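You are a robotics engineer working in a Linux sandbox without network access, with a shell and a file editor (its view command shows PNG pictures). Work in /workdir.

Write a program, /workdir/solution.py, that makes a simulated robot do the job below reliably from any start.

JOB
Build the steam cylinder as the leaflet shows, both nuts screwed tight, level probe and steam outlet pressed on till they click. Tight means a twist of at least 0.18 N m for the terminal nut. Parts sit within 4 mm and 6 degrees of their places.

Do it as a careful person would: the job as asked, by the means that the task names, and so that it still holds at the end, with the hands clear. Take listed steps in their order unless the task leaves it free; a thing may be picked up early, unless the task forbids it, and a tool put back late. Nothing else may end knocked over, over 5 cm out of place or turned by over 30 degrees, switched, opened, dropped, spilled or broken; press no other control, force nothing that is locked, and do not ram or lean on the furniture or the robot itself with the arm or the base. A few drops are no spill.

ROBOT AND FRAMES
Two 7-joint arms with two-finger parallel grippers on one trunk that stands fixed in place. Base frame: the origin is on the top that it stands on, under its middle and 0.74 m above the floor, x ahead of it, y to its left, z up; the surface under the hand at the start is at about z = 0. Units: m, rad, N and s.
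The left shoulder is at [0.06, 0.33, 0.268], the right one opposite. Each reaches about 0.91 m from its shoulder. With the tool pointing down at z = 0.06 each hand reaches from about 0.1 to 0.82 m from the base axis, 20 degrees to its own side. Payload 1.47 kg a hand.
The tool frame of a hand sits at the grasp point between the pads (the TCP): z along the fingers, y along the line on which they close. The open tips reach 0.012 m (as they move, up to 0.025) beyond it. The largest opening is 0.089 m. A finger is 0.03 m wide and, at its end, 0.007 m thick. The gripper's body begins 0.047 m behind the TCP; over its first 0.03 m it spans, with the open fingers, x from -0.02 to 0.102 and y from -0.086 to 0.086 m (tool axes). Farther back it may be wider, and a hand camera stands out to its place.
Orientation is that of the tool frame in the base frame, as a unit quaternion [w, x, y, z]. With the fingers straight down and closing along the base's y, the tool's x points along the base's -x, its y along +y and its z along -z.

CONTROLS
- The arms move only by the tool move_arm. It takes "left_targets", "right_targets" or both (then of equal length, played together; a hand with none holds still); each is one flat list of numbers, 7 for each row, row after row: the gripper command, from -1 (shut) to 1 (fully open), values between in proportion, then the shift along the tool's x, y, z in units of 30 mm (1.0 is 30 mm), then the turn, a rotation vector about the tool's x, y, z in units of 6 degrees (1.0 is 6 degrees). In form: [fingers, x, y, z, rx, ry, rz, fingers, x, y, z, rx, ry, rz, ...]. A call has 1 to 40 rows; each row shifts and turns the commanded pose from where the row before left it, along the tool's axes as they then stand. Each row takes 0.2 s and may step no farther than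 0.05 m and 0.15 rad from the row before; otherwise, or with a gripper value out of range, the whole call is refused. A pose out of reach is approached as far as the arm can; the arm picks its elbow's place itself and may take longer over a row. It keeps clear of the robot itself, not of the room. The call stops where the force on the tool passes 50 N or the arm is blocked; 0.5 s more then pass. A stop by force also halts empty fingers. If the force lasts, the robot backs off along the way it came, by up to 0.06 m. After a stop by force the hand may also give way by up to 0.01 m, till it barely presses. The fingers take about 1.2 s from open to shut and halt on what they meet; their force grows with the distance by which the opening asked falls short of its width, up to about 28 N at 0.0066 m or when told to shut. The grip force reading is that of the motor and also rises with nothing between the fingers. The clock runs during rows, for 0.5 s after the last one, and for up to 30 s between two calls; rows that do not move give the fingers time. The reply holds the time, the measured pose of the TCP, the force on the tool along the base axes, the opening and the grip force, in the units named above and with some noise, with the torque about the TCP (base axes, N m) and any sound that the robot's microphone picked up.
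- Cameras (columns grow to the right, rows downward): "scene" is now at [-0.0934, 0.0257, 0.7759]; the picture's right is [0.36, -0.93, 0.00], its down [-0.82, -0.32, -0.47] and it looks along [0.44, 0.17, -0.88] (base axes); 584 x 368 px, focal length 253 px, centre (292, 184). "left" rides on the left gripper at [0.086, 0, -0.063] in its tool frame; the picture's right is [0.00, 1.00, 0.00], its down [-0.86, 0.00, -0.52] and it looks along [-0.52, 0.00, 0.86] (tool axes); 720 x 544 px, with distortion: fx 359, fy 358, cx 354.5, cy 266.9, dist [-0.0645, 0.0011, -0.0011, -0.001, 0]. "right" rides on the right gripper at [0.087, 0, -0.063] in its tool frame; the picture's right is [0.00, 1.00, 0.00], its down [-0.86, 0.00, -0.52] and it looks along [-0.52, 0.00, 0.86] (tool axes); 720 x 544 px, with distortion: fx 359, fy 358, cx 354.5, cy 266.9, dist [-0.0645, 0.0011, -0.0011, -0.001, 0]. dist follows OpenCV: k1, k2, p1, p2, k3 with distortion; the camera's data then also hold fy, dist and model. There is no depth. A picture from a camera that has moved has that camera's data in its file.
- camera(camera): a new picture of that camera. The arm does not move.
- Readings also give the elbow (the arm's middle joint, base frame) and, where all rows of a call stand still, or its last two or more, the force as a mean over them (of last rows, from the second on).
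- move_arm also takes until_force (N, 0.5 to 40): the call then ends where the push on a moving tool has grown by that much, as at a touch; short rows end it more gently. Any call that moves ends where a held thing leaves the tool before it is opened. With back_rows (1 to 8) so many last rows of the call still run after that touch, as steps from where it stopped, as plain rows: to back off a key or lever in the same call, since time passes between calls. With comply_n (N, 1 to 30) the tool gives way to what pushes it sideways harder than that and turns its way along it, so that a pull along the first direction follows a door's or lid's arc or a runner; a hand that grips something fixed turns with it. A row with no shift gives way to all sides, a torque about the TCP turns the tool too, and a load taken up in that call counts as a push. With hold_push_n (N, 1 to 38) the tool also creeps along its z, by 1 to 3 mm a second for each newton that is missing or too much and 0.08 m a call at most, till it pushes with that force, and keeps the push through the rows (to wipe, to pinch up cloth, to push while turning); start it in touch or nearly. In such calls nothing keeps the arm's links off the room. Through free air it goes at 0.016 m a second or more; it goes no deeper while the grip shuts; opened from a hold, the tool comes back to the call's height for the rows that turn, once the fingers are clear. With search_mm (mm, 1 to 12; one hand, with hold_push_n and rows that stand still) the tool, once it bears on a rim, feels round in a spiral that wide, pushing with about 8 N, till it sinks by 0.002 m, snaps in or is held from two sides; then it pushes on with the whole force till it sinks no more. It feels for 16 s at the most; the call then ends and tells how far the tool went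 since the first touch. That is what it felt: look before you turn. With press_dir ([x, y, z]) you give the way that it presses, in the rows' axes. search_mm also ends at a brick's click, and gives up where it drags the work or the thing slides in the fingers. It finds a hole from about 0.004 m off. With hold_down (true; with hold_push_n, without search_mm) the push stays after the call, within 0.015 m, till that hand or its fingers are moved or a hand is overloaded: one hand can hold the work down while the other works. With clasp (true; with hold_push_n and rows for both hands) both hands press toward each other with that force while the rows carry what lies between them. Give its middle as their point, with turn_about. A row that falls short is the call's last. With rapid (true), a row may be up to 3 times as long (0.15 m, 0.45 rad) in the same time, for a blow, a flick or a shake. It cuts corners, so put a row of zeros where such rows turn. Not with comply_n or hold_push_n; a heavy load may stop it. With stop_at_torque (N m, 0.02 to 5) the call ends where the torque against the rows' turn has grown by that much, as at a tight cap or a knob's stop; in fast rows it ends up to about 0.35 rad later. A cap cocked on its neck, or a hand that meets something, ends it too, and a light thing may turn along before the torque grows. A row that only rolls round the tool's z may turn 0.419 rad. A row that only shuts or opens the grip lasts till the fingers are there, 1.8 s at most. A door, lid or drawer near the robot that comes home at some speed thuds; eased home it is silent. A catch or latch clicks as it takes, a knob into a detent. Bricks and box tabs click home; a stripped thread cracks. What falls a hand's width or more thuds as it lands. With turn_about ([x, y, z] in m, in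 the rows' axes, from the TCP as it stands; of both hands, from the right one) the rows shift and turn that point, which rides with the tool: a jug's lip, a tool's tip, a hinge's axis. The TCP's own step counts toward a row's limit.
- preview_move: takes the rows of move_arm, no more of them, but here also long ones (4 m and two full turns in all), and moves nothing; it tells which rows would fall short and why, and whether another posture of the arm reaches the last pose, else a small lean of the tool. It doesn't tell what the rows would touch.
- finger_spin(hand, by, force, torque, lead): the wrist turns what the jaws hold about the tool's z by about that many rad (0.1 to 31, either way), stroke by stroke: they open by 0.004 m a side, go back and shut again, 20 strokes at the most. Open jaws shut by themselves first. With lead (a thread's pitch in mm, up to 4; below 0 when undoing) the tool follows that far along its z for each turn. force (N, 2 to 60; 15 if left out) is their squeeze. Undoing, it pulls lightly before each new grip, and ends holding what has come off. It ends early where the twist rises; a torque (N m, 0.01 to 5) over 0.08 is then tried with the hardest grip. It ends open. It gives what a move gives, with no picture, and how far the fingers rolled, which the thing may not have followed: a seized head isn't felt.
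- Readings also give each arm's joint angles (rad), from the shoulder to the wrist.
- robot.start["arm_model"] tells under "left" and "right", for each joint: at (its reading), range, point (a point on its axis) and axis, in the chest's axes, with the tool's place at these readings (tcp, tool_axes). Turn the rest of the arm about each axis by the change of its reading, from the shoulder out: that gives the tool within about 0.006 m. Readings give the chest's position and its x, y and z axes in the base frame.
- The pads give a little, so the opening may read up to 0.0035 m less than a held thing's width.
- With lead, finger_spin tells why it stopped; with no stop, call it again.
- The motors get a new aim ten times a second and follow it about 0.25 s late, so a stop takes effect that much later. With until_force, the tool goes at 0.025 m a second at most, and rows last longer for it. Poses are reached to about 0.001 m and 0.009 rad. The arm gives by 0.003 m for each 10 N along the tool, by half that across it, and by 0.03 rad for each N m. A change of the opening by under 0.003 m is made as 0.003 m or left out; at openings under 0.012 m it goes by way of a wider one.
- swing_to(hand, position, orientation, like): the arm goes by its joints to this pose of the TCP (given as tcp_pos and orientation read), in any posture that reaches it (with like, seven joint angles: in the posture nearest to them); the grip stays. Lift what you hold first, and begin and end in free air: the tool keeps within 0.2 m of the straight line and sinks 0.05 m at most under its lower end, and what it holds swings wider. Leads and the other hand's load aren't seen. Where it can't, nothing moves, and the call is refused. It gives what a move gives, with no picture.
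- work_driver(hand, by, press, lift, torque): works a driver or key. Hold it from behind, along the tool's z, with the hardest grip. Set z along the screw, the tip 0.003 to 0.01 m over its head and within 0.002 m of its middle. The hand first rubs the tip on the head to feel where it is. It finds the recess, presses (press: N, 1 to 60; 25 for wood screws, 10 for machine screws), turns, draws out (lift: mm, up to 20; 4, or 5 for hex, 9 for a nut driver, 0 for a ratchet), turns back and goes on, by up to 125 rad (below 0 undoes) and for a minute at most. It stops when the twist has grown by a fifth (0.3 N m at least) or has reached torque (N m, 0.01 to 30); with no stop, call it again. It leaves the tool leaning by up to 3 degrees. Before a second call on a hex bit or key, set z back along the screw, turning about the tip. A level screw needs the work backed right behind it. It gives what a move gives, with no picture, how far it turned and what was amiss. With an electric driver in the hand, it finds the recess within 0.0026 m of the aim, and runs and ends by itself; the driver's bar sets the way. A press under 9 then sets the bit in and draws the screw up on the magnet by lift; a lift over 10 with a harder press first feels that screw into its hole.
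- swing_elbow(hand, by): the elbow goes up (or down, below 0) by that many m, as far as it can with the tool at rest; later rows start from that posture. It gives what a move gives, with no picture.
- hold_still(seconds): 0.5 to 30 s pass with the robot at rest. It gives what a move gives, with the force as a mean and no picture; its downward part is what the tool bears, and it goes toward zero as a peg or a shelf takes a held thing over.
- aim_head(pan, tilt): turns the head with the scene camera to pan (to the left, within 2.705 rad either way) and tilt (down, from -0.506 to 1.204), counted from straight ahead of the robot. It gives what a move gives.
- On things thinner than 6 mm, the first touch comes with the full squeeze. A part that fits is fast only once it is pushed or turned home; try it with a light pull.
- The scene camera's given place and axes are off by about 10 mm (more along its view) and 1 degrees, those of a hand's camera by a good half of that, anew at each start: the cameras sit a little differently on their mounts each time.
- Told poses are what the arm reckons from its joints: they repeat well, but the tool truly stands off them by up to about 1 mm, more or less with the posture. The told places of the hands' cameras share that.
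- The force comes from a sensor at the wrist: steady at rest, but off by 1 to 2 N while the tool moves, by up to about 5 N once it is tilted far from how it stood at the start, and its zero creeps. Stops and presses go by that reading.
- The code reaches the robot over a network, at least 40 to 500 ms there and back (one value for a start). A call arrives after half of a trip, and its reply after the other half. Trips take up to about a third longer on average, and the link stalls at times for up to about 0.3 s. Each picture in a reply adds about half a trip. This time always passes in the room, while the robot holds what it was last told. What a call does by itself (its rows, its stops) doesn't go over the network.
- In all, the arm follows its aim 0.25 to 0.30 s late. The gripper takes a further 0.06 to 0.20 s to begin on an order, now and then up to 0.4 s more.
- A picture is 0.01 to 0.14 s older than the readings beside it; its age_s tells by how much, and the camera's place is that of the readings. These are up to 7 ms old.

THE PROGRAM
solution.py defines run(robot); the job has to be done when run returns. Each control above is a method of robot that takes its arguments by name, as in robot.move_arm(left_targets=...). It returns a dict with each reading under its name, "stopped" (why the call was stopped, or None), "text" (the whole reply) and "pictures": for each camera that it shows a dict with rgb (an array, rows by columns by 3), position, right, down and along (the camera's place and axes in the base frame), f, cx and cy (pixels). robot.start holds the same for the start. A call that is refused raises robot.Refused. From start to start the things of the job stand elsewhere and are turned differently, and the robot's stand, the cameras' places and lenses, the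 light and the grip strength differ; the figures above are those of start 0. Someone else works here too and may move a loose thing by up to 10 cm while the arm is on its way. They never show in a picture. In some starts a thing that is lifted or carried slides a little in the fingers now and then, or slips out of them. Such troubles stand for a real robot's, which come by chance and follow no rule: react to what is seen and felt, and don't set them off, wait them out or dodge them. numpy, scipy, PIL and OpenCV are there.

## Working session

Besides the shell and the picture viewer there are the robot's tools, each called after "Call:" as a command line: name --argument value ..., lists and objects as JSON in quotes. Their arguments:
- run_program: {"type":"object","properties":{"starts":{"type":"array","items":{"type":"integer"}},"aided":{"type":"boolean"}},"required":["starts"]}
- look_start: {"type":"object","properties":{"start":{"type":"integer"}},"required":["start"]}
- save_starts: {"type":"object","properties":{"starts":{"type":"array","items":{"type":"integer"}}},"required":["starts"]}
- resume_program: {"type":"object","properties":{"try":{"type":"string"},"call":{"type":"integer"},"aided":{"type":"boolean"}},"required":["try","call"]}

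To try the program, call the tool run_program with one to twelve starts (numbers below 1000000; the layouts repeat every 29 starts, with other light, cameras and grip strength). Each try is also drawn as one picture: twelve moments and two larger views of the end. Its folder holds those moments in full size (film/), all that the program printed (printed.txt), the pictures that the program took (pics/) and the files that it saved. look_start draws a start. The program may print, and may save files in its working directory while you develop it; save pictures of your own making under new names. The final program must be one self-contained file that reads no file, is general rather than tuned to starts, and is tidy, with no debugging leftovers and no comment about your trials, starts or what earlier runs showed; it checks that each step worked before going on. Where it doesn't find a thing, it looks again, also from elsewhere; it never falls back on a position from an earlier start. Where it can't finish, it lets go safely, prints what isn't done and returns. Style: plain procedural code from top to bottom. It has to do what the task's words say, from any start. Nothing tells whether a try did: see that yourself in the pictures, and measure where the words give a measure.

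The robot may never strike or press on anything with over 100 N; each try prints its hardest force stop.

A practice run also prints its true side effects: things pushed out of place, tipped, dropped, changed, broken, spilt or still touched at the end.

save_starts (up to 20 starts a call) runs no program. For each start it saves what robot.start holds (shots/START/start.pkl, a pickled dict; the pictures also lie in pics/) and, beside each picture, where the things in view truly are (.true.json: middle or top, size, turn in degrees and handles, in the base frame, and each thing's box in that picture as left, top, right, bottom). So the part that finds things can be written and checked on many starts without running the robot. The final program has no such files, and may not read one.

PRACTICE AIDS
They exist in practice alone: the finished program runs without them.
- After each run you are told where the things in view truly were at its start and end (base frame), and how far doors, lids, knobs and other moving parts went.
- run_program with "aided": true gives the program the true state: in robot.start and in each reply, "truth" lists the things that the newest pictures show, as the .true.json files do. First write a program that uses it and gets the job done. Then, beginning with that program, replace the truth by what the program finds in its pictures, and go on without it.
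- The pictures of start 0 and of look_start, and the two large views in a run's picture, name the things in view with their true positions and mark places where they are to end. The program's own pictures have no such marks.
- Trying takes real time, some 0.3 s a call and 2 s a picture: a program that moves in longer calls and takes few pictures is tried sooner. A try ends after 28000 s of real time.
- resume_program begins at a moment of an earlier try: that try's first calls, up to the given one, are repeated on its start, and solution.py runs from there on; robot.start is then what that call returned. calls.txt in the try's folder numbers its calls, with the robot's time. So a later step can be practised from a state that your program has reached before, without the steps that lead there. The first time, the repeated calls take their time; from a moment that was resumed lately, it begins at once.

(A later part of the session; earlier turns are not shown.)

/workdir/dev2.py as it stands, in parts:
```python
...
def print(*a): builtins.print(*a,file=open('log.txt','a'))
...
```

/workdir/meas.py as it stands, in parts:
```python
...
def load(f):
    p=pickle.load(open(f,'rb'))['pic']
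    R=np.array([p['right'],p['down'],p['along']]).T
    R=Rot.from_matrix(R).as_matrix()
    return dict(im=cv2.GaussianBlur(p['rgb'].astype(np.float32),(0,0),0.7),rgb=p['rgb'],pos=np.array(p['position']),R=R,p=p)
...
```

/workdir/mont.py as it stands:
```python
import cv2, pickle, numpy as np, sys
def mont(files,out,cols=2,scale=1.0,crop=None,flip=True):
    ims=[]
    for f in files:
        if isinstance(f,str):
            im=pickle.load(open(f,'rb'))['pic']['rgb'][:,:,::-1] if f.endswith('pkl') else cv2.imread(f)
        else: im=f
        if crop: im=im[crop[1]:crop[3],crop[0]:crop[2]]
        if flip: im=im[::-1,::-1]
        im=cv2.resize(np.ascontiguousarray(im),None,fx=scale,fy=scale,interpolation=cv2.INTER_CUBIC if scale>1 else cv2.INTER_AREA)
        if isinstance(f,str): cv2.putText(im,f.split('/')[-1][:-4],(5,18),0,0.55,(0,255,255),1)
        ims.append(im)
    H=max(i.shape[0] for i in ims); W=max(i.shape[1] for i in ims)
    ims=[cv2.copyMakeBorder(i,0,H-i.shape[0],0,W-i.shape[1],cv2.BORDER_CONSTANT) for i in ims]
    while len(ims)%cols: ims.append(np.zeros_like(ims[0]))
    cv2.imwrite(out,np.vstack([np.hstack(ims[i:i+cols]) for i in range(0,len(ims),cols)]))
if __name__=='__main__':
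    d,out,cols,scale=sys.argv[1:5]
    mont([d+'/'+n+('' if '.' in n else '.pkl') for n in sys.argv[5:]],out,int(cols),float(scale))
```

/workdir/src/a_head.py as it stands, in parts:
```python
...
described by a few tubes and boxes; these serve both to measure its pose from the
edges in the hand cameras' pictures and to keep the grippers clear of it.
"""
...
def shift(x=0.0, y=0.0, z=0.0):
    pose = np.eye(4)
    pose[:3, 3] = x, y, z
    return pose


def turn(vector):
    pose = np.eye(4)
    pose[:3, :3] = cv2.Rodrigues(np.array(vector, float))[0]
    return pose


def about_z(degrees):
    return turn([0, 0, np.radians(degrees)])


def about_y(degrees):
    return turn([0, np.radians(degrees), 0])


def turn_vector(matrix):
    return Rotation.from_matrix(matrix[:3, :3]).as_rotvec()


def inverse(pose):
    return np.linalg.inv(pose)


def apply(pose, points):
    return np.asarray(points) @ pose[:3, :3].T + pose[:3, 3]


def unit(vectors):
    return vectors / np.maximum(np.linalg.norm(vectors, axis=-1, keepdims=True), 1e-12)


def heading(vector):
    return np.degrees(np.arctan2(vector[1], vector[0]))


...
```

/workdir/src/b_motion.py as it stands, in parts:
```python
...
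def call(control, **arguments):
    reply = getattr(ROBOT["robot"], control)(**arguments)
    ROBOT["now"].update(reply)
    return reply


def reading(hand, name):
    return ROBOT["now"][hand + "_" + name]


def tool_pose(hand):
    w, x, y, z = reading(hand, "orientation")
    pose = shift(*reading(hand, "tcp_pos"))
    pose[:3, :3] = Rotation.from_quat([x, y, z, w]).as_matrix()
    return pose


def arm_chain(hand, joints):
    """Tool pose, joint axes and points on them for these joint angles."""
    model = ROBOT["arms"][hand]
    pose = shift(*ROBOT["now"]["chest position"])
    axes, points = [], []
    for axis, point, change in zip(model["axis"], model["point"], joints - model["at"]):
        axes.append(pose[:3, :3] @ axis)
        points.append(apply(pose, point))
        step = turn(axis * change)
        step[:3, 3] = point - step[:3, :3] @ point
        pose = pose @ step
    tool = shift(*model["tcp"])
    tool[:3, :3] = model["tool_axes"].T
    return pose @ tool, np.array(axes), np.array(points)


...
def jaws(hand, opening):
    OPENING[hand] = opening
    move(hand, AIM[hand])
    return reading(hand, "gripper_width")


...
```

View /workdir/v/a.png

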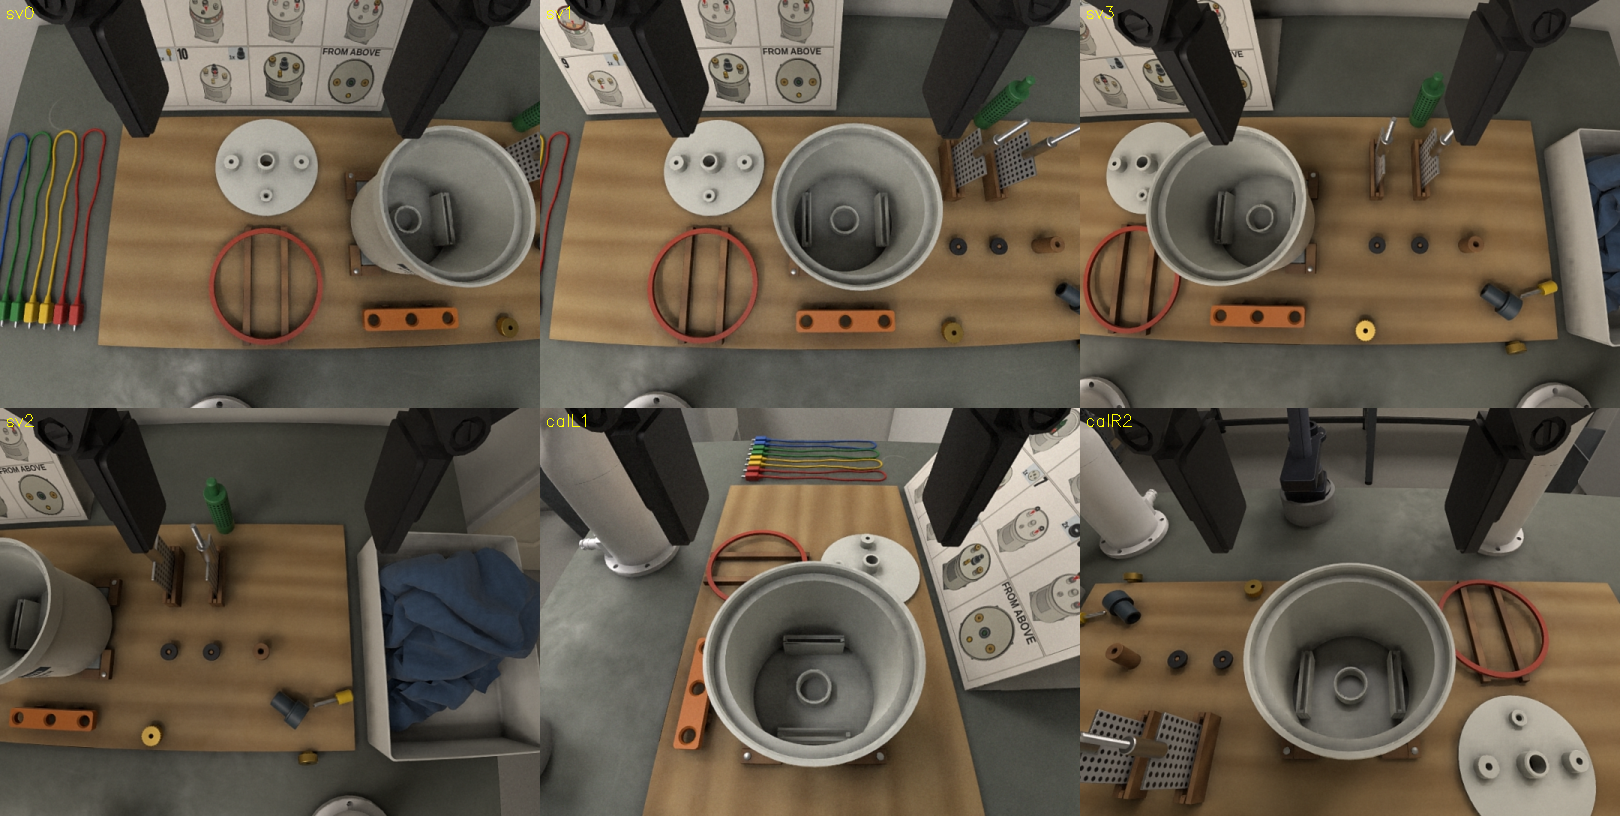

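```bash
cd /workdir && cat > src/c_solids.py <<'EOF'

# ---------------------------------------------------------------- solids

def tube(radius, bottom, top, hole=0, x=0, y=0, edges=True):
    """An upright tube, given in mm. Without edges it only hides and blocks."""
    return {"round": True, "edges": edges, "centre": np.array([x, y, (bottom + top) / 2]) / 1000,
            "size": np.array([radius, radius, (top - bottom) / 2]) / 1000, "hole": hole / 1000}


def box(x0, x1, y0, y1, z0, z1, edges=True):
    """A box, given in mm."""
    low, high = np.array([x0, y0, z0]) / 1000, np.array([x1, y1, z1]) / 1000
    return {"round": False, "edges": edges, "centre": (low + high) / 2, "size": abs(high - low) / 2}


def distance_to(solid, points):
    """Distance of points from a solid; below zero inside it."""
    local = points - solid["centre"]
    if solid["round"]:
        radial = np.hypot(local[:, 0], local[:, 1])
        side = radial - solid["size"][0]
        if solid["hole"]:
            side = np.maximum(side, solid["hole"] - radial)
        beyond = np.c_[side, abs(local[:, 2]) - solid["size"][2]]
    else:
        beyond = abs(local) - solid["size"]
    return np.linalg.norm(np.maximum(beyond, 0), axis=1) + np.minimum(beyond.max(axis=1), 0)


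def hidden_by(solid, points, eye):
    """Which of the points the solid hides from the eye."""
    local, ray = points - solid["centre"], eye - points + 1e-9
    size = solid["size"] - 0.00015
    near, far = (-size - local) / ray, (size - local) / ray
    first, last = np.maximum(np.minimum(near, far).max(axis=1), 0), np.minimum(np.maximum(near, far).min(axis=1), 1)
    if not solid["round"] or not (first < last).any():
        return first < last
    square = (ray[:, :2] ** 2).sum(axis=1)
    middle = -(local[:, :2] * ray[:, :2]).sum(axis=1) / square
    miss = (local[:, :2] ** 2).sum(axis=1) / square - middle ** 2
    outer = np.sqrt(np.maximum(size[0] ** 2 / square - miss, 0))
    inner = np.sqrt(np.maximum((solid["hole"] + 0.00015) ** 2 / square - miss, 0)) * (solid["hole"] > 0)
    first, last = np.maximum(first, middle - outer), np.minimum(last, middle + outer)
    return (first < last) & ((first < middle - inner) | (last > middle + inner))


def edges_of(solid, spacing, eye=None):
    """Points along a solid's edges and their directions, with a tube's outline as seen from eye."""
    size, curves = solid["size"], []

    def line(middle, axis):
        count = int(np.clip(2 * size[axis] / spacing, 1, 60))
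        direction = np.tile(np.eye(3)[axis], (count, 1))
        curves.append((middle + direction * size[axis] * ((2 * np.arange(count) + 1) / count - 1)[:, None], direction))

    if solid["round"]:
        for radius in filter(None, (size[0], solid["hole"])):
            angle = np.linspace(0, 2 * np.pi, int(np.clip(6.3 * radius / spacing, 8, 100)), endpoint=False)
            spoke = np.c_[np.cos(angle), np.sin(angle), 0 * angle]
            along = np.c_[-spoke[:, 1], spoke[:, 0], 0 * angle]
            curves += [(radius * spoke + side * size[2] * UP, along) for side in (-1, 1)]
        if eye is None:
            angles = np.linspace(0, 2 * np.pi, int(np.clip(6.3 * size[0] / spacing, 4, 40)), endpoint=False)
        else:
            towards = eye - solid["centre"]
            spread = np.arccos(min(1, size[0] / max(np.hypot(*towards[:2]), 1e-9)))
            angles = np.radians(heading(towards)) + np.array([-spread, spread] if spread else [])
        for angle in angles:
            line(size[0] * np.array([np.cos(angle), np.sin(angle), 0]), 2)
    else:
        for axis in range(3):
            for signs in ((0, -1, -1), (0, -1, 1), (0, 1, -1), (0, 1, 1)):
                line(size * np.roll(signs, axis), axis)
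    points, directions = map(np.vstack, zip(*curves))
    return points + solid["centre"], directions


def finger_reach(opening):
    """How far the fingertips stand beyond the TCP; they move on an arc."""
    return np.sqrt(0.055 ** 2 - (opening / 2 - 0.009) ** 2) - 0.03004


def gripper(opening):
    half, tip = 500 * opening, 1000 * finger_reach(opening)
    solids = [box(-38, 38, -64, 64, -152, -74), box(20, 103, -24, 24, -95, -47), tube(46, -295, -150)]
    for side in (-1, 1):
        solids += [box(-15, 15, side * half, side * (half + 7), tip - 16, tip),
                   box(-15, 15, side * half, side * (half + 14), tip - 42, tip - 16),
                   box(-20, 20, side * half, side * (half + 42), -90, tip - 46)]
    return solids

EOF
cat > src/d_kit.py <<'EOF'

# ---------------------------------------------------------------- the kit (solids in mm, z from each part's bottom)

BOARD_TOP = 0.012

SOLIDS = {
    "board": [box(-170, 170, -420, 420, 0, 12)]
    + [box(40, 110, y - 9, y + 9, 12, 45) for y in (-162, -227)]
    + [tube(11, 12, 48, x=-35, y=-290)],
    "shell": [tube(80.5, 133, 149, hole=76), tube(76, 133, 137, hole=68), tube(18.8, 24, 44, hole=15.5),
              box(-35.5, 35.5, 44.5, 55.5, 24, 50), box(-35.5, 35.5, -55.5, -44.5, 24, 50),
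              tube(72, 12, 133, hole=68, edges=False), tube(72, 12, 24, edges=False)],
    "strainer": [tube(15, 0, 85), tube(6.4, 85, 108)],
    "electrode": [box(-30, 30, -1, 1, 0, 87), tube(7, 87, 118), tube(3, 118, 160)],
    "bar": [box(-13, 13, -63, 63, 0, 10)] + [tube(10.5, 9, 10, y=y) for y in (-50, 0, 50)],
    "gasket": [tube(75.5, 0, 5, hole=68.8)],
    "lid": [tube(75.5, 0, 6), tube(12.5, 6, 24, hole=9), tube(9, 6, 14, hole=5.5, x=-48)]
    + [tube(11, 6, 20, hole=3.5, y=y) for y in (-50, 50)],
    "washer": [tube(12, 0, 5, hole=3.5)],
    "nut": [tube(7, 0, 4, hole=3), tube(13, 4, 14, hole=3)],
    "probe": [tube(3, 0, 34), tube(8, 34, 56)],
    "outlet": [tube(16, 0, 18, hole=13), tube(17, 18, 22), tube(11.5, 22, 46, hole=8)],
}

EOF
cat > src/e_vision.py <<'EOF'

# ---------------------------------------------------------------- measuring in pictures

MOUNT = {hand: np.eye(4) for hand in HANDS}  # true camera pose in the frame of the told one


def edge_field(image, blur):
    """For each pixel a complex number: twice the angle of the edge there, and how clear it is."""
    smooth = cv2.GaussianBlur(image, (0, 0), blur)
    across, down = cv2.Sobel(smooth, -1, 1, 0) / 8, cv2.Sobel(smooth, -1, 0, 1) / 8
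    xx, yy, xy = (cv2.GaussianBlur(p.sum(axis=2), (0, 0), blur) for p in (across ** 2, down ** 2, across * down))
    floor = (0.035 * smooth.mean(axis=2) + 1.5) ** 2 / blur
    return ((xx - yy + 2j * xy) / (xx + yy + floor)).astype(np.complex64)


def make_view(hand, picture, tool, opening):
    told = shift(*picture["position"])
    told[:3, :3] = Rotation.from_matrix(np.array([picture[k] for k in ("right", "down", "along")]).T).as_matrix()
    image = picture["rgb"].astype(np.float32)
    return {"hand": hand, "told": told, "tool": tool, "opening": opening, "lens": picture,
            "image": cv2.GaussianBlur(image, (0, 0), 0.7), "sharp": edge_field(image, 0.8), "soft": edge_field(image, 1.6)}


def look(hand):
    picture = call("camera", camera=hand)["pictures"][hand]
    return make_view(hand, picture, tool_pose(hand), reading(hand, "gripper_width"))


def camera_pose(view):
    return view["told"] @ MOUNT[view["hand"]]


def project(view, points):
    """Pixels of points given in the camera's frame."""
    lens = view["lens"]
    k1, k2, p1, p2, k3 = lens["dist"]
    depth = np.maximum(points[..., 2], 1e-3)
    x, y = points[..., 0] / depth, points[..., 1] / depth
    square = np.minimum(x * x + y * y, 3)
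    gain = 1 + square * (k1 + square * (k2 + square * k3))
    return np.stack([lens["f"] * (x * gain + 2 * p1 * x * y + p2 * (square + 2 * x * x)) + lens["cx"],
                     lens["fy"] * (y * gain + p1 * (square + 2 * y * y) + 2 * p2 * x * y) + lens["cy"]], axis=-1)


def in_picture(view, pixels):
    rows, columns = view["sharp"].shape
    return (pixels[..., 0] > 3) & (pixels[..., 0] < columns - 4) & (pixels[..., 1] > 3) & (pixels[..., 1] < rows - 4)


def in_sight(view, points, others):
    """Which base frame points are neither outside the picture nor behind the fingers or the others."""
    camera = camera_pose(view)
    seen = in_picture(view, project(view, apply(inverse(camera), points)))
    for solids, pose in [(gripper(view["opening"] - 0.0005)[3:], view["tool"])] + others:
        back = inverse(pose)
        local, eye = apply(back, points[seen]), apply(back, camera[:3, 3])
        seen[seen] = ~np.any([hidden_by(solid, local, eye) for solid in solids], axis=0)
    return seen


def outline(view, solids, pose, others):
    """The body's edge points that the view shows, in the body's frame, and the edges' normals in the picture."""
    camera = camera_pose(view)
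    eye = apply(inverse(pose), camera[:3, 3])
    spacing = 4 * np.linalg.norm(eye - solids[0]["centre"]) / view["lens"]["f"]
    points, directions = map(np.vstack, zip(*[edges_of(s, spacing, eye) for s in solids if s["edges"]]))
    seen = in_sight(view, apply(pose, points), [(solids, pose)] + others)
    points, directions = points[seen], directions[seen]
    to_camera = inverse(camera) @ pose
    along = unit(project(view, apply(to_camera, points + 1e-4 * directions)) - project(view, apply(to_camera, points)))
    return points, np.c_[-along[:, 1], along[:, 0]]


def agreement(view, field, pixels, normals):
    """Per point, from -1 to 1: whether the picture has an edge there that runs the same way."""
    rows, columns = view[field].shape
    column, row = np.moveaxis(np.rint(pixels).astype(int), -1, 0)
    values = view[field][np.clip(row, 0, rows - 1), np.clip(column, 0, columns - 1)]
    return (values * (normals[:, 0] - 1j * normals[:, 1]) ** 2).real * in_picture(view, pixels)


def scan(views, solids, pose, span, others):
    """Slides the body level, up to span either way, to where its edges match best. Gives score and pose."""
    nearest = min(np.linalg.norm(camera_pose(view)[:3, 3] - pose[:3, 3]) for view in views)
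    steps = np.linspace(-span, span, 2 * int(span / (0.008 * nearest)) + 3)
    offsets = np.stack(np.meshgrid(steps, steps, [0]), axis=-1).reshape(-1, 3)
    total, count = 0, 5
    for view in views:
        points, normals = outline(view, solids, pose, others)
        keep = slice(None, None, 1 + len(points) // 150)
        back = inverse(camera_pose(view))
        moved = apply(back @ pose, points[keep]) + (offsets @ back[:3, :3].T)[:, None]
        total = total + agreement(view, "soft", project(view, moved), normals[keep]).sum(axis=1)
        count += len(points[keep])
    best = np.argmax(total)
    return total[best] / count, shift(*offsets[best]) @ pose


def nearest_edges(view, pixels, normals, reach):
    """How far along each normal the picture's edge lies, and how much to trust it."""
    steps = np.arange(-reach - 1, reach + 1.01, 0.5)
    places = pixels[:, None] + steps[:, None] * normals[:, None]
    profile = np.stack([map_coordinates(view["image"][..., k], [places[..., 1], places[..., 0]], order=1, mode="nearest")
                        for k in range(3)], axis=-1)
    slope = np.linalg.norm(profile[:, 2:] - profile[:, :-2], axis=2)
    before, at, after, steps = slope[:, :-2], slope[:, 1:-1], slope[:, 2:], steps[2:-2]
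    merit = np.sqrt(at) * (at > before) * (at >= after) * np.exp(-(steps / reach) ** 2)
    pick = np.arange(len(pixels)), np.argmax(merit, axis=1)
    bend = np.minimum(before[pick] - 2 * at[pick] + after[pick], -1e-6)
    found = steps[pick[1]] + np.clip(0.25 * (before[pick] - after[pick]) / bend, -0.3, 0.3)
    clear = agreement(view, "sharp", pixels + found[:, None] * normals, normals)
    return found, np.maximum(clear, 0) * (merit[pick] > 0)


def adjust(views, solids, pose_for, spreads, others, reaches=(5, 3, 2, 2)):
    """Finds the values, each within about its spread of zero, for which the body's edges fit the views.

    pose_for(values, view) is the body's pose in the base frame. Gives the values and a score up to 1.
    """
    spreads = np.array(spreads, float)
    scaled, score = np.zeros(len(spreads)), 0.0

    def pixels_for(scaled, view, points):
        return project(view, apply(inverse(camera_pose(view)) @ pose_for(scaled * spreads, view), points))

    for reach in reaches:
        gaps, trusts, slopes = [], [], []
        for view in views:
            points, normals = outline(view, solids, pose_for(scaled * spreads, view), others)
            pixels = pixels_for(scaled, view, points)
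            gap, trust = nearest_edges(view, pixels, normals, reach)
            gaps.append(gap)
            trusts.append(trust)
            slopes.append(np.stack([((pixels_for(scaled + 0.01 * way, view, points) - pixels) * normals).sum(axis=1) / 0.01
                                    for way in np.eye(len(spreads))], axis=1))
        gaps, trusts, slopes = np.concatenate(gaps), np.concatenate(trusts), np.vstack(slopes)
        step = np.zeros(len(spreads))
        for _ in range(6):
            weights = trusts / (1 + ((gaps - slopes @ step) / (0.3 * reach)) ** 2)
            step = np.linalg.solve((slopes.T * weights) @ slopes + np.eye(len(spreads)), (slopes.T * weights) @ gaps - scaled)
        scaled = scaled + step
        score = (trusts * np.exp(-((gaps - slopes @ step) / 0.9) ** 2)).sum() / (len(gaps) + 5)
    return scaled * spreads, score


def nudge(values):
    """The pose for three shifts and three turns."""
    return shift(*values[:3]) @ turn(values[3:6])


def refine(views, solids, pose, spreads, others, frame=None):
    """Fits a body's pose; spreads are three shifts in mm and three turns in degrees, along the frame's axes."""
    frame = shift(*apply(pose, solids[0]["centre"])) if frame is None else frame
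    rest = inverse(frame) @ pose
    spreads = np.r_[np.array(spreads[:3]) / 1000, np.radians(spreads[3:])]
    values, score = adjust(views, solids, lambda values, view: frame @ nudge(values) @ rest, spreads, others)
    return score, frame @ nudge(values) @ rest


def calibrate(hand, views, shell):
    """Finds how the camera sits on the hand, from views of the shell. Gives score and the shell's pose."""
    for reaches in ((14, 10, 7), (5, 3, 2, 2)):
        def pose_for(values, view):
            camera = camera_pose(view)
            return camera @ inverse(nudge(values)) @ inverse(camera) @ shell @ nudge([*values[6:8], 0, 0, 0, values[8]])

        values, score = adjust(views, SOLIDS["shell"], pose_for, [0.006] * 3 + [0.01] * 3 + [0.01, 0.01, 0.03], [], reaches)
        MOUNT[hand] = MOUNT[hand] @ nudge(values)
        shell = shell @ nudge([*values[6:8], 0, 0, 0, values[8]])
    return score, shell

EOF
cat > off.py <<'EOF'
# offline harness
import pickle,glob,time,sys,os
for f in sorted(glob.glob('/workdir/src/*.py')): exec(compile(open(f).read(),f,'exec'))
np.set_printoptions(suppress=True,precision=2,linewidth=170)
def V(d,n):
    p=pickle.load(open('%s/%s.pkl'%(d,n),'rb')); v=make_view(p.get('hand','right'),p['pic'],p['tool'],p['w']); v['truth']=p['truth']; v['name']=n; return v
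def T(d,name): return [t for t in pickle.load(open(d+'/all.pkl','rb')) if name in t['name']]
def mm(p): return (p[:3,3]*1000).round(1)
def overlay(v,bodies,others=[],scale=3,pad=15,crop=True,size=None):
    P=[project(v,apply(inverse(camera_pose(v))@pose,outline(v,s,pose,others)[0])) for s,pose in bodies]; P=np.vstack(P)
    im=v['lens']['rgb'][:,:,::-1]; x0=y0=0
    if crop and len(P):
        x0,y0=np.maximum(P.min(0)-pad,0).astype(int); x1,y1=(P.max(0)+pad).astype(int); im=im[y0:y1,x0:x1]
    if size: scale=size/max(im.shape[:2])
    im=cv2.resize(im,None,fx=scale,fy=scale,interpolation=cv2.INTER_CUBIC)
    im=(255*(im/255.)**.75).astype(np.uint8)
    for u in P-[x0,y0]: cv2.circle(im,tuple(int(round(((k+.5)*scale-.5)*16)) for k in u),16,(255,0,255),-1,cv2.LINE_AA,4)
    return im
from mont import mont
DS=sorted(glob.glob('/workdir/runs/017_*'))
EOF
cat > t1.py <<'EOF'
exec(open('off.py').read())
ims=[];CAL={}
for d in DS:
    sh=np.array(T(d,'shell')[0]['centre'])
    for hand,k in (('left','L'),('right','R')):
        t0=time.time(); MOUNT[hand]=np.eye(4)
        vs=[V(d,'cal%s%d'%(k,i)) for i in range(4)]
        sc,p=calibrate(hand,vs,shift(sh[0]+.002,sh[1]-.002,0))
        print(d[-2:],hand,'%.2f'%sc,mm(p)-[*sh[:2]*1000,0],'yaw %.2f'%heading(p[:3,0]),mm(MOUNT[hand]),turn_vector(MOUNT[hand])*1000,'%.1fs'%(time.time()-t0))
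        CAL[d,hand]=MOUNT[hand]
        if d==DS[0]: ims+=[overlay(vs[i],[(SOLIDS['shell'],p)],size=700) for i in (0,1)]
mont(ims[:2],'v/a.png',2); pickle.dump(CAL,open('cal.pkl','wb'))
EOF
python3 t1.py
```

```text
30 left 0.25 [ 2.9 -0.1  0. ] yaw -0.05 [-1.2  3.2 -4.3] [1.88 3.35 1.14] 0.5s
30 right 0.23 [ 2.  -0.4  0. ] yaw -0.58 [-3.1 -7.8  2.2] [-43.28  16.28   8.58] 0.5s
33 left 0.50 [0.8 0.2 0. ] yaw -1.23 [3.  0.7 6.5] [ -0.47 -13.6    2.36] 0.4s
33 right 0.50 [ 0.  -1.7  0. ] yaw -0.35 [-2.6  0.1  3.2] [-2.16  5.21  5.56] 0.4s
36 left 0.27 [ 1.8 -0.4  0. ] yaw -1.86 [-3.8 -2.5  8.5] [-2.89 27.21 -0.99] 0.4s
36 right 0.48 [0.9 0.5 0. ] yaw -0.01 [ 4.5 -2.5  1.3] [ 1.37  3.54 -8.16] 0.4s
39 left 0.49 [0.2 0.4 0. ] yaw 0.00 [ 1.8  1.1 -1.8] [-1.51  0.71 -1.75] 0.5s
39 right 0.48 [ 0.5 -0.5  0. ] yaw 1.00 [-2.2  1.  -4.9] [2.48 3.02 8.19] 0.4s
40 left 0.50 [-0.2 -0.7  0. ] yaw -0.22 [ 1.2 -3.3  5.2] [-11.16  -4.92  -1.79] 0.4s
40 right 0.30 [-0.5  0.   0. ] yaw -0.88 [-1.4 -1.3 -2.2] [  3.35 -14.01  10.23] 0.4s
44 left 0.44 [ 0.2 -0.4  0. ] yaw -0.22 [ 4.2 -0.8  0.9] [-8.32 -1.94 -2.83] 0.4s
44 right 0.24 [ 1.2 -0.9  0. ] yaw -3.93 [ 1.5 -2.6 -1.5] [-6.   10.33 18.57] 0.4s
45 left 0.49 [-0.4 -0.6  0. ] yaw -0.20 [-0.3 -5.8 11.2] [-9.81 -1.37  2.31] 0.4s
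45 right 0.22 [ 1.7 -1.4  0. ] yaw -0.61 [ -2.3 -14.2   4.5] [-64.73  11.49  -4.41] 0.4s
54 left 0.35 [-0.6  0.2  0. ] yaw -0.44 [-0.1 -2.3 -3.9] [-13.19  11.75   9.37] 0.4s
54 right 0.50 [-0.2  0.1  0. ] yaw -0.93 [ 0.9 -1.3  3.3] [-7.17 -0.75  2.86] 0.5s
```

View /workdir/v/a.png

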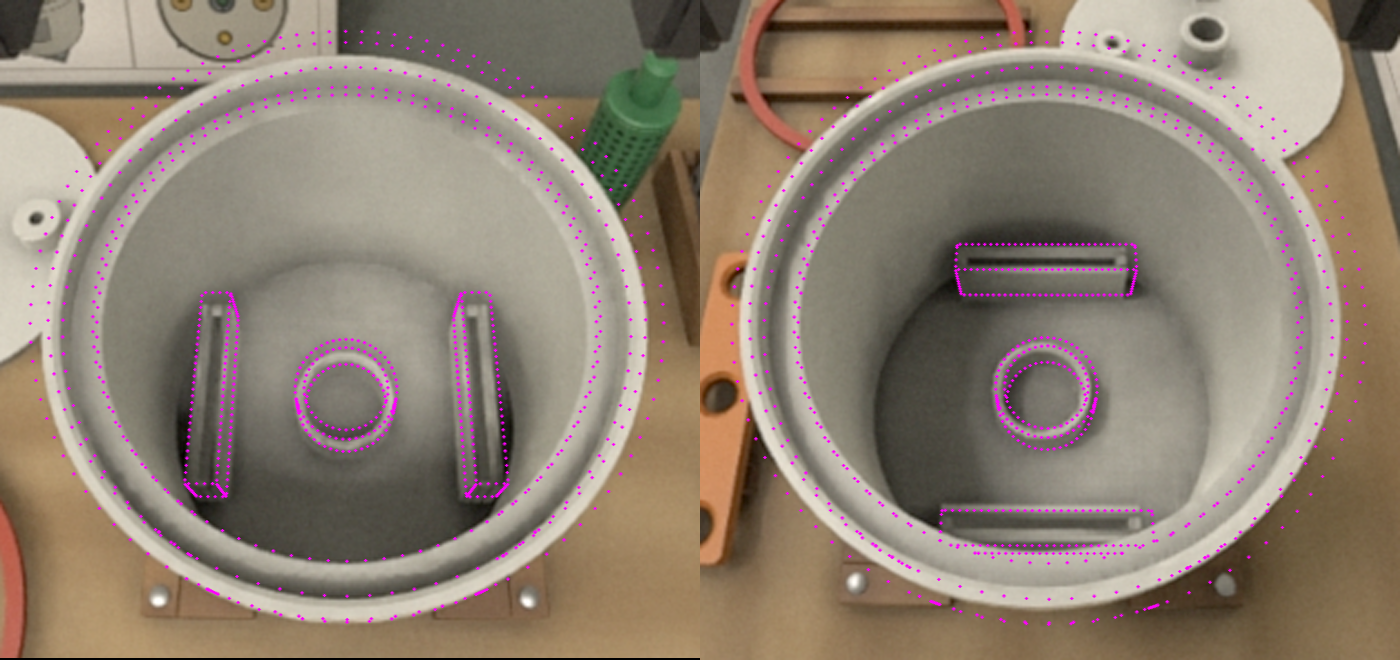

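```bash
cd /workdir && python3 - <<'EOF'
s=open('src/e_vision.py').read()
a=s.index('def calibrate')
s=s[:a]+'''def calibrate(hand, views, shell):
    """Finds how the camera sits on the hand, from views of the shell. Gives score and the shell's pose."""
    solids, rows, places = SOLIDS["shell"], [], []
    for view in views:
        tries = [scan([view], solids, shift(z=z) @ shell, 0.024, []) for z in np.linspace(-0.016, 0.016, 9)]
        places.append(max(tries, key=lambda found: found[0])[1][:3, 3])
        rows.append(np.c_[-camera_pose(view)[:3, :3], np.eye(3)[:, :2]])
    rough = np.linalg.lstsq(np.vstack(rows), np.concatenate(places), rcond=None)[0]
    MOUNT[hand] = MOUNT[hand] @ shift(*rough[:3])
    shell = shift(*(rough[3:] - shell[:2, 3])) @ shell

    def moved(values):
        return shell @ nudge([*values[6:8], 0, 0, 0, values[8]])

    def pose_for(values, view):
        return camera_pose(view) @ inverse(nudge(values)) @ inverse(camera_pose(view)) @ moved(values)

    spreads = [0.004] * 3 + [0.01] * 3 + [0.003, 0.003, 0.03]
    values, score = adjust(views, solids, pose_for, spreads, [], (5, 4, 3, 3, 2, 2))
    MOUNT[hand] = MOUNT[hand] @ nudge(values)
    return score, moved(values)

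'''
open('src/e_vision.py','w').write(s)
EOF
cat >> off.py <<'EOF'
def fitdims(build,par,free,data,reaches=(3,2,2),sig=1.5):
    """data: list of [views,pose,spreads,others,(mount)]; per-item pose is refitted together with the dimensions"""
    par=dict(par); par0=dict(par)
    def pts(p,sp,eye):
        out=[edges_of(s,sp,eye) for s in build(p) if s['edges']]; return np.vstack([o[0] for o in out]),np.vstack([o[1] for o in out])
    for reach in reaches:
        A=np.eye(len(free))/sig**2*4; b=np.array([(par0[k]-par[k]) for k in free])/sig**2*4; scs=[]
        for it in data:
            views,pose,spreads,others,mount=it; MOUNT.update(mount); solids=build(par)
            sc,pose=refine(views,solids,pose,spreads,others); it[1]=pose; scs.append(sc)
            sp6=np.r_[np.array(spreads[:3])/1000,np.radians(spreads[3:])]; fr=shift(*apply(pose,solids[0]['centre']))
            J=[];g=[];w=[]
            for v in views:
                cam=camera_pose(v); eye=apply(inverse(pose),cam[:3,3]); sp=4*np.linalg.norm(eye-solids[0]['centre'])/359
                P,D=pts(par,sp,eye); ok=in_sight(v,apply(pose,P),[(solids,pose)]+others); tc=inverse(cam)@pose
                u=project(v,apply(tc,P)); al=unit(project(v,apply(tc,P+1e-4*D))-u); n=np.c_[-al[:,1],al[:,0]]
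                cols=[]
                for k in free:
                    for e in (1e-4,-1e-4):
                        Q=pts({**par,k:par[k]+e},sp,eye)[0]
                        if Q.shape==P.shape: break
                    cols.append(((project(v,apply(tc,Q))-u)*n).sum(1)/e)
                for way in np.eye(6): cols.append(((project(v,apply(inverse(cam)@fr@nudge(.01*way*sp6)@inverse(fr)@pose,P))-u)*n).sum(1)/.01)
                gap,tr=nearest_edges(v,u[ok],n[ok],reach); J.append(np.array(cols).T[ok]); g.append(gap); w.append(tr/(1+(gap/(.5*reach))**2))
            J=np.vstack(J);g=np.concatenate(g);w=np.concatenate(w); H=(J.T*w)@J; r=(J.T*w)@g; k=len(free)
            Hi=np.linalg.inv(H[k:,k:]+np.eye(6)); A+=H[:k,:k]-H[:k,k:]@Hi@H[k:,:k]; b+=r[:k]-H[:k,k:]@Hi@r[k:]
        d=np.linalg.solve(A,b)
        for k,x in zip(free,d): par[k]+=x
    print('score %.2f'%np.mean(scs),{k:(round(float(par[k]),2),round(float(s),2)) for k,s in zip(free,np.sqrt(np.diag(np.linalg.inv(A))))})
    return par
def CAL(d): 
    c=pickle.load(open('cal.pkl','rb')); return {h:c[d,h] for h in HANDS}
EOF
sed -i 's/ims=\[\];CAL={}/ims=[];CAL={};SH={}/; s/CAL\[d,hand\]=MOUNT\[hand\]/CAL[d,hand]=MOUNT[hand]; CAL[d,hand,"shell"]=p/' t1.py; python3 t1.py
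cat > t2.py <<'EOF'
exec(open('off.py').read())
C=pickle.load(open('cal.pkl','rb'))
def build(p): return [tube(p['ro'],p['cb'],149,hole=p['ri']),tube(p['ri']+.3,130,p['lz'],hole=p['lr']),tube(p['so'],24,p['sz'],hole=p['si']),
  box(-p['bx'],p['bx'],p['by']-p['bw'],p['by']+p['bw'],24,p['bz']),box(-p['bx'],p['bx'],-p['by']-p['bw'],-p['by']+p['bw'],24,p['bz']),tube(72,12,133,hole=68,edges=False),tube(72,12,24,edges=False)]
par=dict(ro=80.5,cb=133,ri=76,lz=137,lr=68,so=18.8,sz=44,si=15.5,bx=35.5,by=50,bw=5.5,bz=50)
data=[[[V(d,'cal%s%d'%(k,i))],C[d,h,'shell'],[1,1,1,.1,.1,1],[],CAL(d)] for d in DS[:5] for h,k in (('left','L'),('right','R')) for i in range(4)]
data+=[[[V(d,'sv%d'%i)],C[d,'left','shell'],[1,1,1,.1,.1,1],[],CAL(d)] for d in DS[:5] for i in (0,1,3)]
par=fitdims(build,par,list(par),data,(2,2,2,2))
MOUNT.update(data[1][4]); mont([overlay(data[i][0][0],[(build(par),data[i][1])],size=700) for i in (0,1)],'v/a.png',2)
EOF
python3 t2.py
```

```text
30 left 0.51 [0.6 0.6 0. ] yaw -0.37 [ -1.2   4.7 -15.4] [-8.51  3.98  2.75] 0.7s
30 right 0.46 [0.8 0.2 0. ] yaw 0.43 [1.8 6.2 2.8] [-6.08  3.66 -3.42] 0.6s
33 left 0.50 [0.8 0.2 0. ] yaw -0.54 [2.2 0.6 6.5] [-0.91 -8.85 -4.99] 0.6s
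33 right 0.50 [ 0.  -1.7  0. ] yaw -0.30 [-2.7  0.   3.2] [-2.29  5.47  5.03] 0.6s
36 left 0.47 [-0.3  0.9  0. ] yaw -0.28 [-0.  -0.5  8.7] [ 0.09 18.57  6.47] 0.6s
36 right 0.48 [0.9 0.5 0. ] yaw -0.34 [ 5.1 -2.5  1.4] [ 1.48  0.33 -2.75] 0.6s
39 left 0.49 [0.2 0.4 0. ] yaw -0.05 [ 1.9  1.1 -1.8] [-1.53  0.19 -0.86] 0.6s
39 right 0.48 [ 0.5 -0.5  0. ] yaw 1.03 [-2.4  1.  -4.9] [2.38 3.87 6.48] 0.6s
40 left 0.50 [-0.2 -0.7  0. ] yaw -0.14 [ 1.  -3.3  5.2] [-11.1   -4.11  -3.09] 0.6s
40 right 0.49 [-1.1  0.3  0. ] yaw -0.06 [-3.  -0.9 -4.5] [ 2.08 -6.81  0.55] 0.6s
44 left 0.44 [ 0.2 -0.4  0. ] yaw -0.31 [ 4.4 -0.8  0.9] [-8.2  -2.8  -1.31] 0.6s
44 right 0.49 [0.6 0.4 0. ] yaw -0.14 [ 8.2 -0.6 -7.6] [-4.37  1.23 -8.76] 0.6s
45 left 0.49 [-0.4 -0.6  0. ] yaw -0.08 [-0.5 -5.7 11.2] [-9.7  -0.37  0.67] 0.6s
45 right 0.46 [-0.9 -0.5  0. ] yaw -0.39 [ 0.8  3.2 12.3] [-12.07  -4.36   4.6 ] 0.6s
54 left 0.50 [-0.7  0.2  0. ] yaw -0.77 [  4.8   3.4 -10.1] [-0.55 -1.27 -1.13] 0.6s
54 right 0.50 [-0.2  0.1  0. ] yaw -0.74 [ 0.7 -1.3  3.3] [-7.13  0.56  0.73] 0.6s
score 0.60 {'ro': (80.73, 0.04), 'cb': (133.38, 0.25), 'ri': (76.13, 0.04), 'lz': (137.45, 0.04), 'lr': (67.94, 0.04), 'so': (18.86, 0.02), 'sz': (43.15, 0.09), 'si': (15.66, 0.02), 'bx': (34.5, 0.03), 'by': (50.13, 0.02), 'bw': (5.93, 0.01), 'bz': (53.58, 0.08)}
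```

View /workdir/v/a.png

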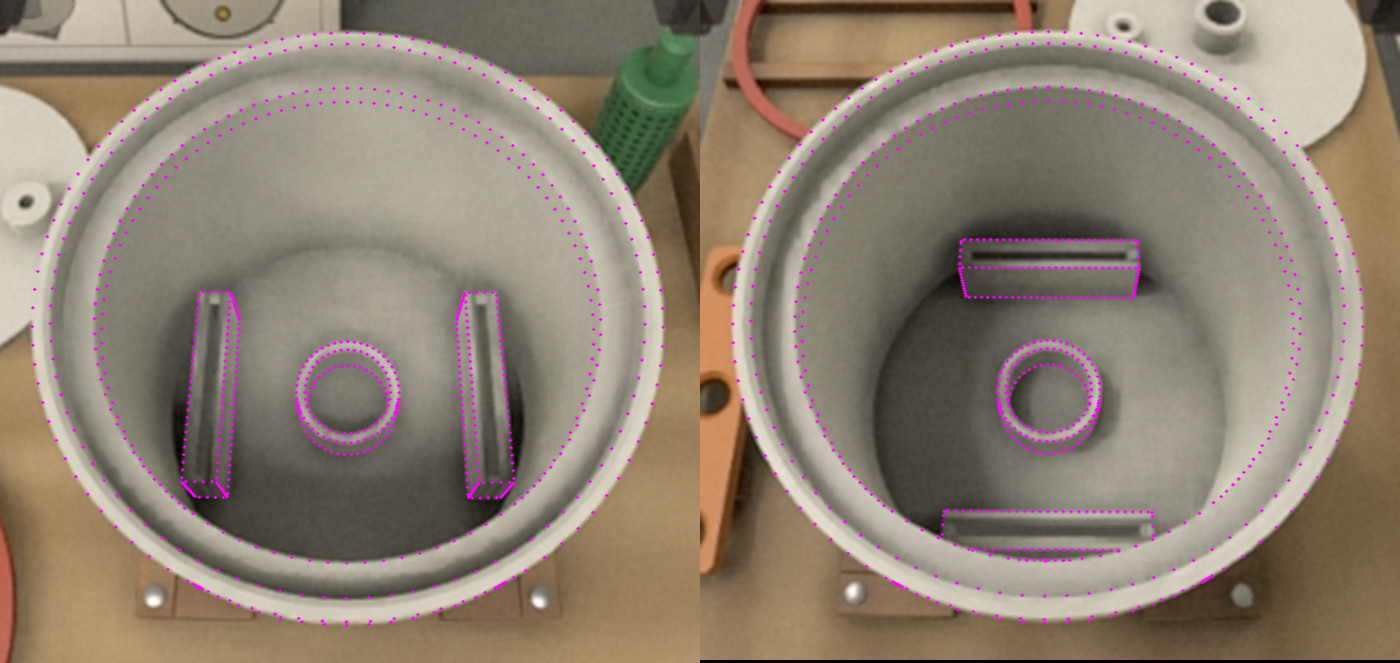

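```bash
cd /workdir && python3 - <<'EOF'
s=open('src/d_kit.py').read()
a=s.index('    "shell"'); b=s.index('    "strainer"')
s=s[:a]+'''    "shell": [tube(80.7, 133, 149, hole=76.1), tube(76.4, 131, 137.4, hole=68), tube(18.9, 24, 43.2, hole=15.7),
              box(-34.5, 34.5, 44.1, 56, 24, 53.5), box(-34.5, 34.5, -56, -44.1, 24, 53.5),
              tube(74, 12, 132, hole=67.5, edges=False), tube(68, 12, 24, edges=False)],
'''+s[b:]
open('src/d_kit.py','w').write(s)
EOF
python3 t1.py | awk '{print $1,$2,$3}' | tr '\n' ';'
cat > t3.py <<'EOF'
exec(open('off.py').read())
C=pickle.load(open('cal.pkl','rb'))
H={'strainer':108,'electrode':160,'bar':10,'gasket':5,'lid':24,'washer':5,'nut':14,'probe':56,'outlet':46}
def items(kind,names,pose_of,cond=lambda t:True,spreads=[1.5,1.5,.6,.3,.3,1]):
    out=[]
    for d in DS:
        MOUNT.update(CAL(d)); sh=[(SOLIDS['shell'],C[d,'left','shell'])]
        for n in names:
            if not os.path.exists('%s/%s.pkl'%(d,n)): continue
            v=V(d,n)
            for t in T(d,kind):
                if not cond(t) or np.linalg.norm(camera_pose(v)[:3,3]-t['centre'])>.33: continue
                p=shift(*t['centre'])@pose_of(t)@shift(z=-H[kind]/2000)
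                if len(outline(v,SOLIDS[kind],p,sh)[0])<25: continue
                sc,p=scan([v],SOLIDS[kind],p,.003,sh); out.append([[v],p,spreads,sh,CAL(d)])
    return out
up=lambda t:about_z(t['yaw']+90)
B={}
B['strainer']=(lambda p:[tube(p['r'],0,p['h']),tube(p['pr'],p['h'],p['t'])],dict(r=15,h=85,pr=6.4,t=108),lambda:items('strainer',['strainer_0','electrode_0','calR0','calR1'],up,lambda t:t['tilt']<5))
B['electrode']=(lambda p:[box(-p['w'],p['w'],-1,1,0,p['h']),tube(p['cr'],p['cb'],p['ct']),tube(p['sr'],p['ct'],p['t'])],dict(w=30,h=87,cr=7,cb=87,ct=118,sr=3,t=160),lambda:items('electrode',['strainer_0','electrode_0','calR1','calR2','washer_0'],up,spreads=[1,1,.5,1.5,.5,1]))
B['bar']=(lambda p:[box(-p['w'],p['w'],-p['l'],p['l'],0,10)]+[tube(p['c'],9.9,10,y=y) for y in (-50,0,50)],dict(w=13,l=63,c=10.5),lambda:items('bar',['bar_0'],up))
B['gasket']=(lambda p:[tube(p['ro'],0,p['h'],hole=p['ri'])],dict(ro=75.5,ri=68.8,h=5),lambda:items('gasket',['gasket_0','lid_0'],up))
B['lid']=(lambda p:[tube(p['r'],0,p['t']),tube(p['co'],p['t'],p['ch'],hole=p['ci']),tube(p['po'],p['t'],p['ph'],hole=p['pi'],x=-p['px'])]+[tube(p['to'],p['t'],p['th'],hole=p['ti'],y=y*p['ty']) for y in (-1,1)],dict(r=75.5,t=6,co=12.5,ch=24,ci=9,po=9,ph=14,pi=5.5,px=48,to=11,th=20,ti=3.5,ty=50),lambda:items('lid',['lid_0','gasket_0','calL1','calL0'],up))
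B['washer']=(lambda p:[tube(p['r'],0,p['h'],hole=p['ri'])],dict(r=12,h=5,ri=3.5),lambda:items('washer',['washer_0','nut0_0','nut0_1','nut1_0','nut1_1'],up))
B['nut']=(lambda p:[tube(7,0,p['k'],hole=p['ri']),tube(p['r'],p['k'],p['t'],hole=p['ri'])],dict(k=4,r=13,t=14,ri=3),lambda:items('nut',['nut0_0','nut0_1','nut1_0','nut1_1'],up,lambda t:t['tilt']<5))
B['probe']=(lambda p:[tube(p['pr'],p['b'],p['k']),tube(p['r'],p['k'],56)],dict(pr=3,b=0,k=34,r=8),lambda:items('probe',['probe0_0','probe0_1'],lambda t:about_z(t['yaw']+90)@about_y(t['tilt']),lambda t:t['tilt']<95,spreads=[1.5,1.5,.6,1,1,2]))
B['outlet']=(lambda p:[tube(p['so'],0,p['f0'],hole=p['si']),tube(p['fr'],p['f0'],p['f1']),tube(p['r'],p['f1'],p['t'],hole=p['ri'])],dict(so=16,f0=18,si=13,fr=17,f1=22,r=11.5,t=46,ri=8),lambda:items('outlet',['outlet0_0','outlet0_1'],lambda t:about_z(t['yaw']-90)@about_y(t['tilt']),lambda t:t['tilt']==101,spreads=[1.5,1.5,.6,1,1,2]))
ims=[]
for k in sys.argv[1:]:
    build,par,data=B[k]; data=data(); print(k,len(data),end=' '); par=fitdims(build,par,list(par),data,(3,2,2))
    for i in (0,len(data)//2):
        MOUNT.update(data[i][4]); ims.append(overlay(data[i][0][0],[(build(par),data[i][1])],data[i][3],size=260))
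mont(ims,'v/a.png',6)
EOF
python3 t3.py strainer electrode bar gasket lid washer nut probe outlet
```

```text
30 left 0.68;30 right 0.60;33 left 0.65;33 right 0.66;36 left 0.64;36 right 0.64;39 left 0.65;39 right 0.64;40 left 0.66;40 right 0.65;44 left 0.58;44 right 0.64;45 left 0.66;45 right 0.63;54 left 0.66;54 right 0.66;strainer 13 score 0.60 {'r': (15.15, 0.03), 'h': (85.28, 0.28), 'pr': (6.38, 0.03), 't': (106.54, 0.29)}
electrode 60 score 0.42 {'w': (30.19, 0.04), 'h': (86.19, 0.18), 'cr': (6.65, 0.02), 'cb': (86.0, 0.45), 'ct': (117.18, 0.2), 'sr': (2.8, 0.02), 't': (160.07, 0.2)}
bar 8 score 0.70 {'w': (13.07, 0.03), 'l': (62.96, 0.08), 'c': (9.44, 0.03)}
gasket 14 score 0.78 {'ro': (75.51, 0.07), 'ri': (68.84, 0.06), 'h': (4.78, 0.05)}
lid 16 score 0.64 {'r': (75.72, 0.14), 't': (5.46, 0.35), 'co': (11.98, 0.05), 'ch': (24.02, 0.33), 'ci': (8.77, 0.05), 'po': (8.83, 0.04), 'ph': (13.55, 0.35), 'pi': (4.83, 0.06), 'px': (48.05, 0.11), 'to': (10.7, 0.03), 'th': (19.43, 0.33), 'ti': (3.39, 0.05), 'ty': (50.08, 0.1)}
washer 62 score 0.54 {'r': (11.92, 0.02), 'h': (4.51, 0.08), 'ri': (3.71, 0.04)}
nut 38 score 0.56 {'k': (3.85, 0.32), 'r': (12.75, 0.03), 't': (14.22, 0.29), 'ri': (3.06, 0.04)}
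probe 13 score 0.33 {'pr': (2.47, 0.05), 'b': (0.5, 0.22), 'k': (34.95, 0.13), 'r': (7.94, 0.05)}
outlet 14 score 0.36 {'so': (16.73, 0.04), 'f0': (18.29, 0.07), 'si': (13.17, 0.08), 'fr': (16.73, 0.07), 'f1': (21.97, 0.11), 'r': (11.38, 0.05), 't': (45.59, 0.1), 'ri': (7.71, 0.66)}
```

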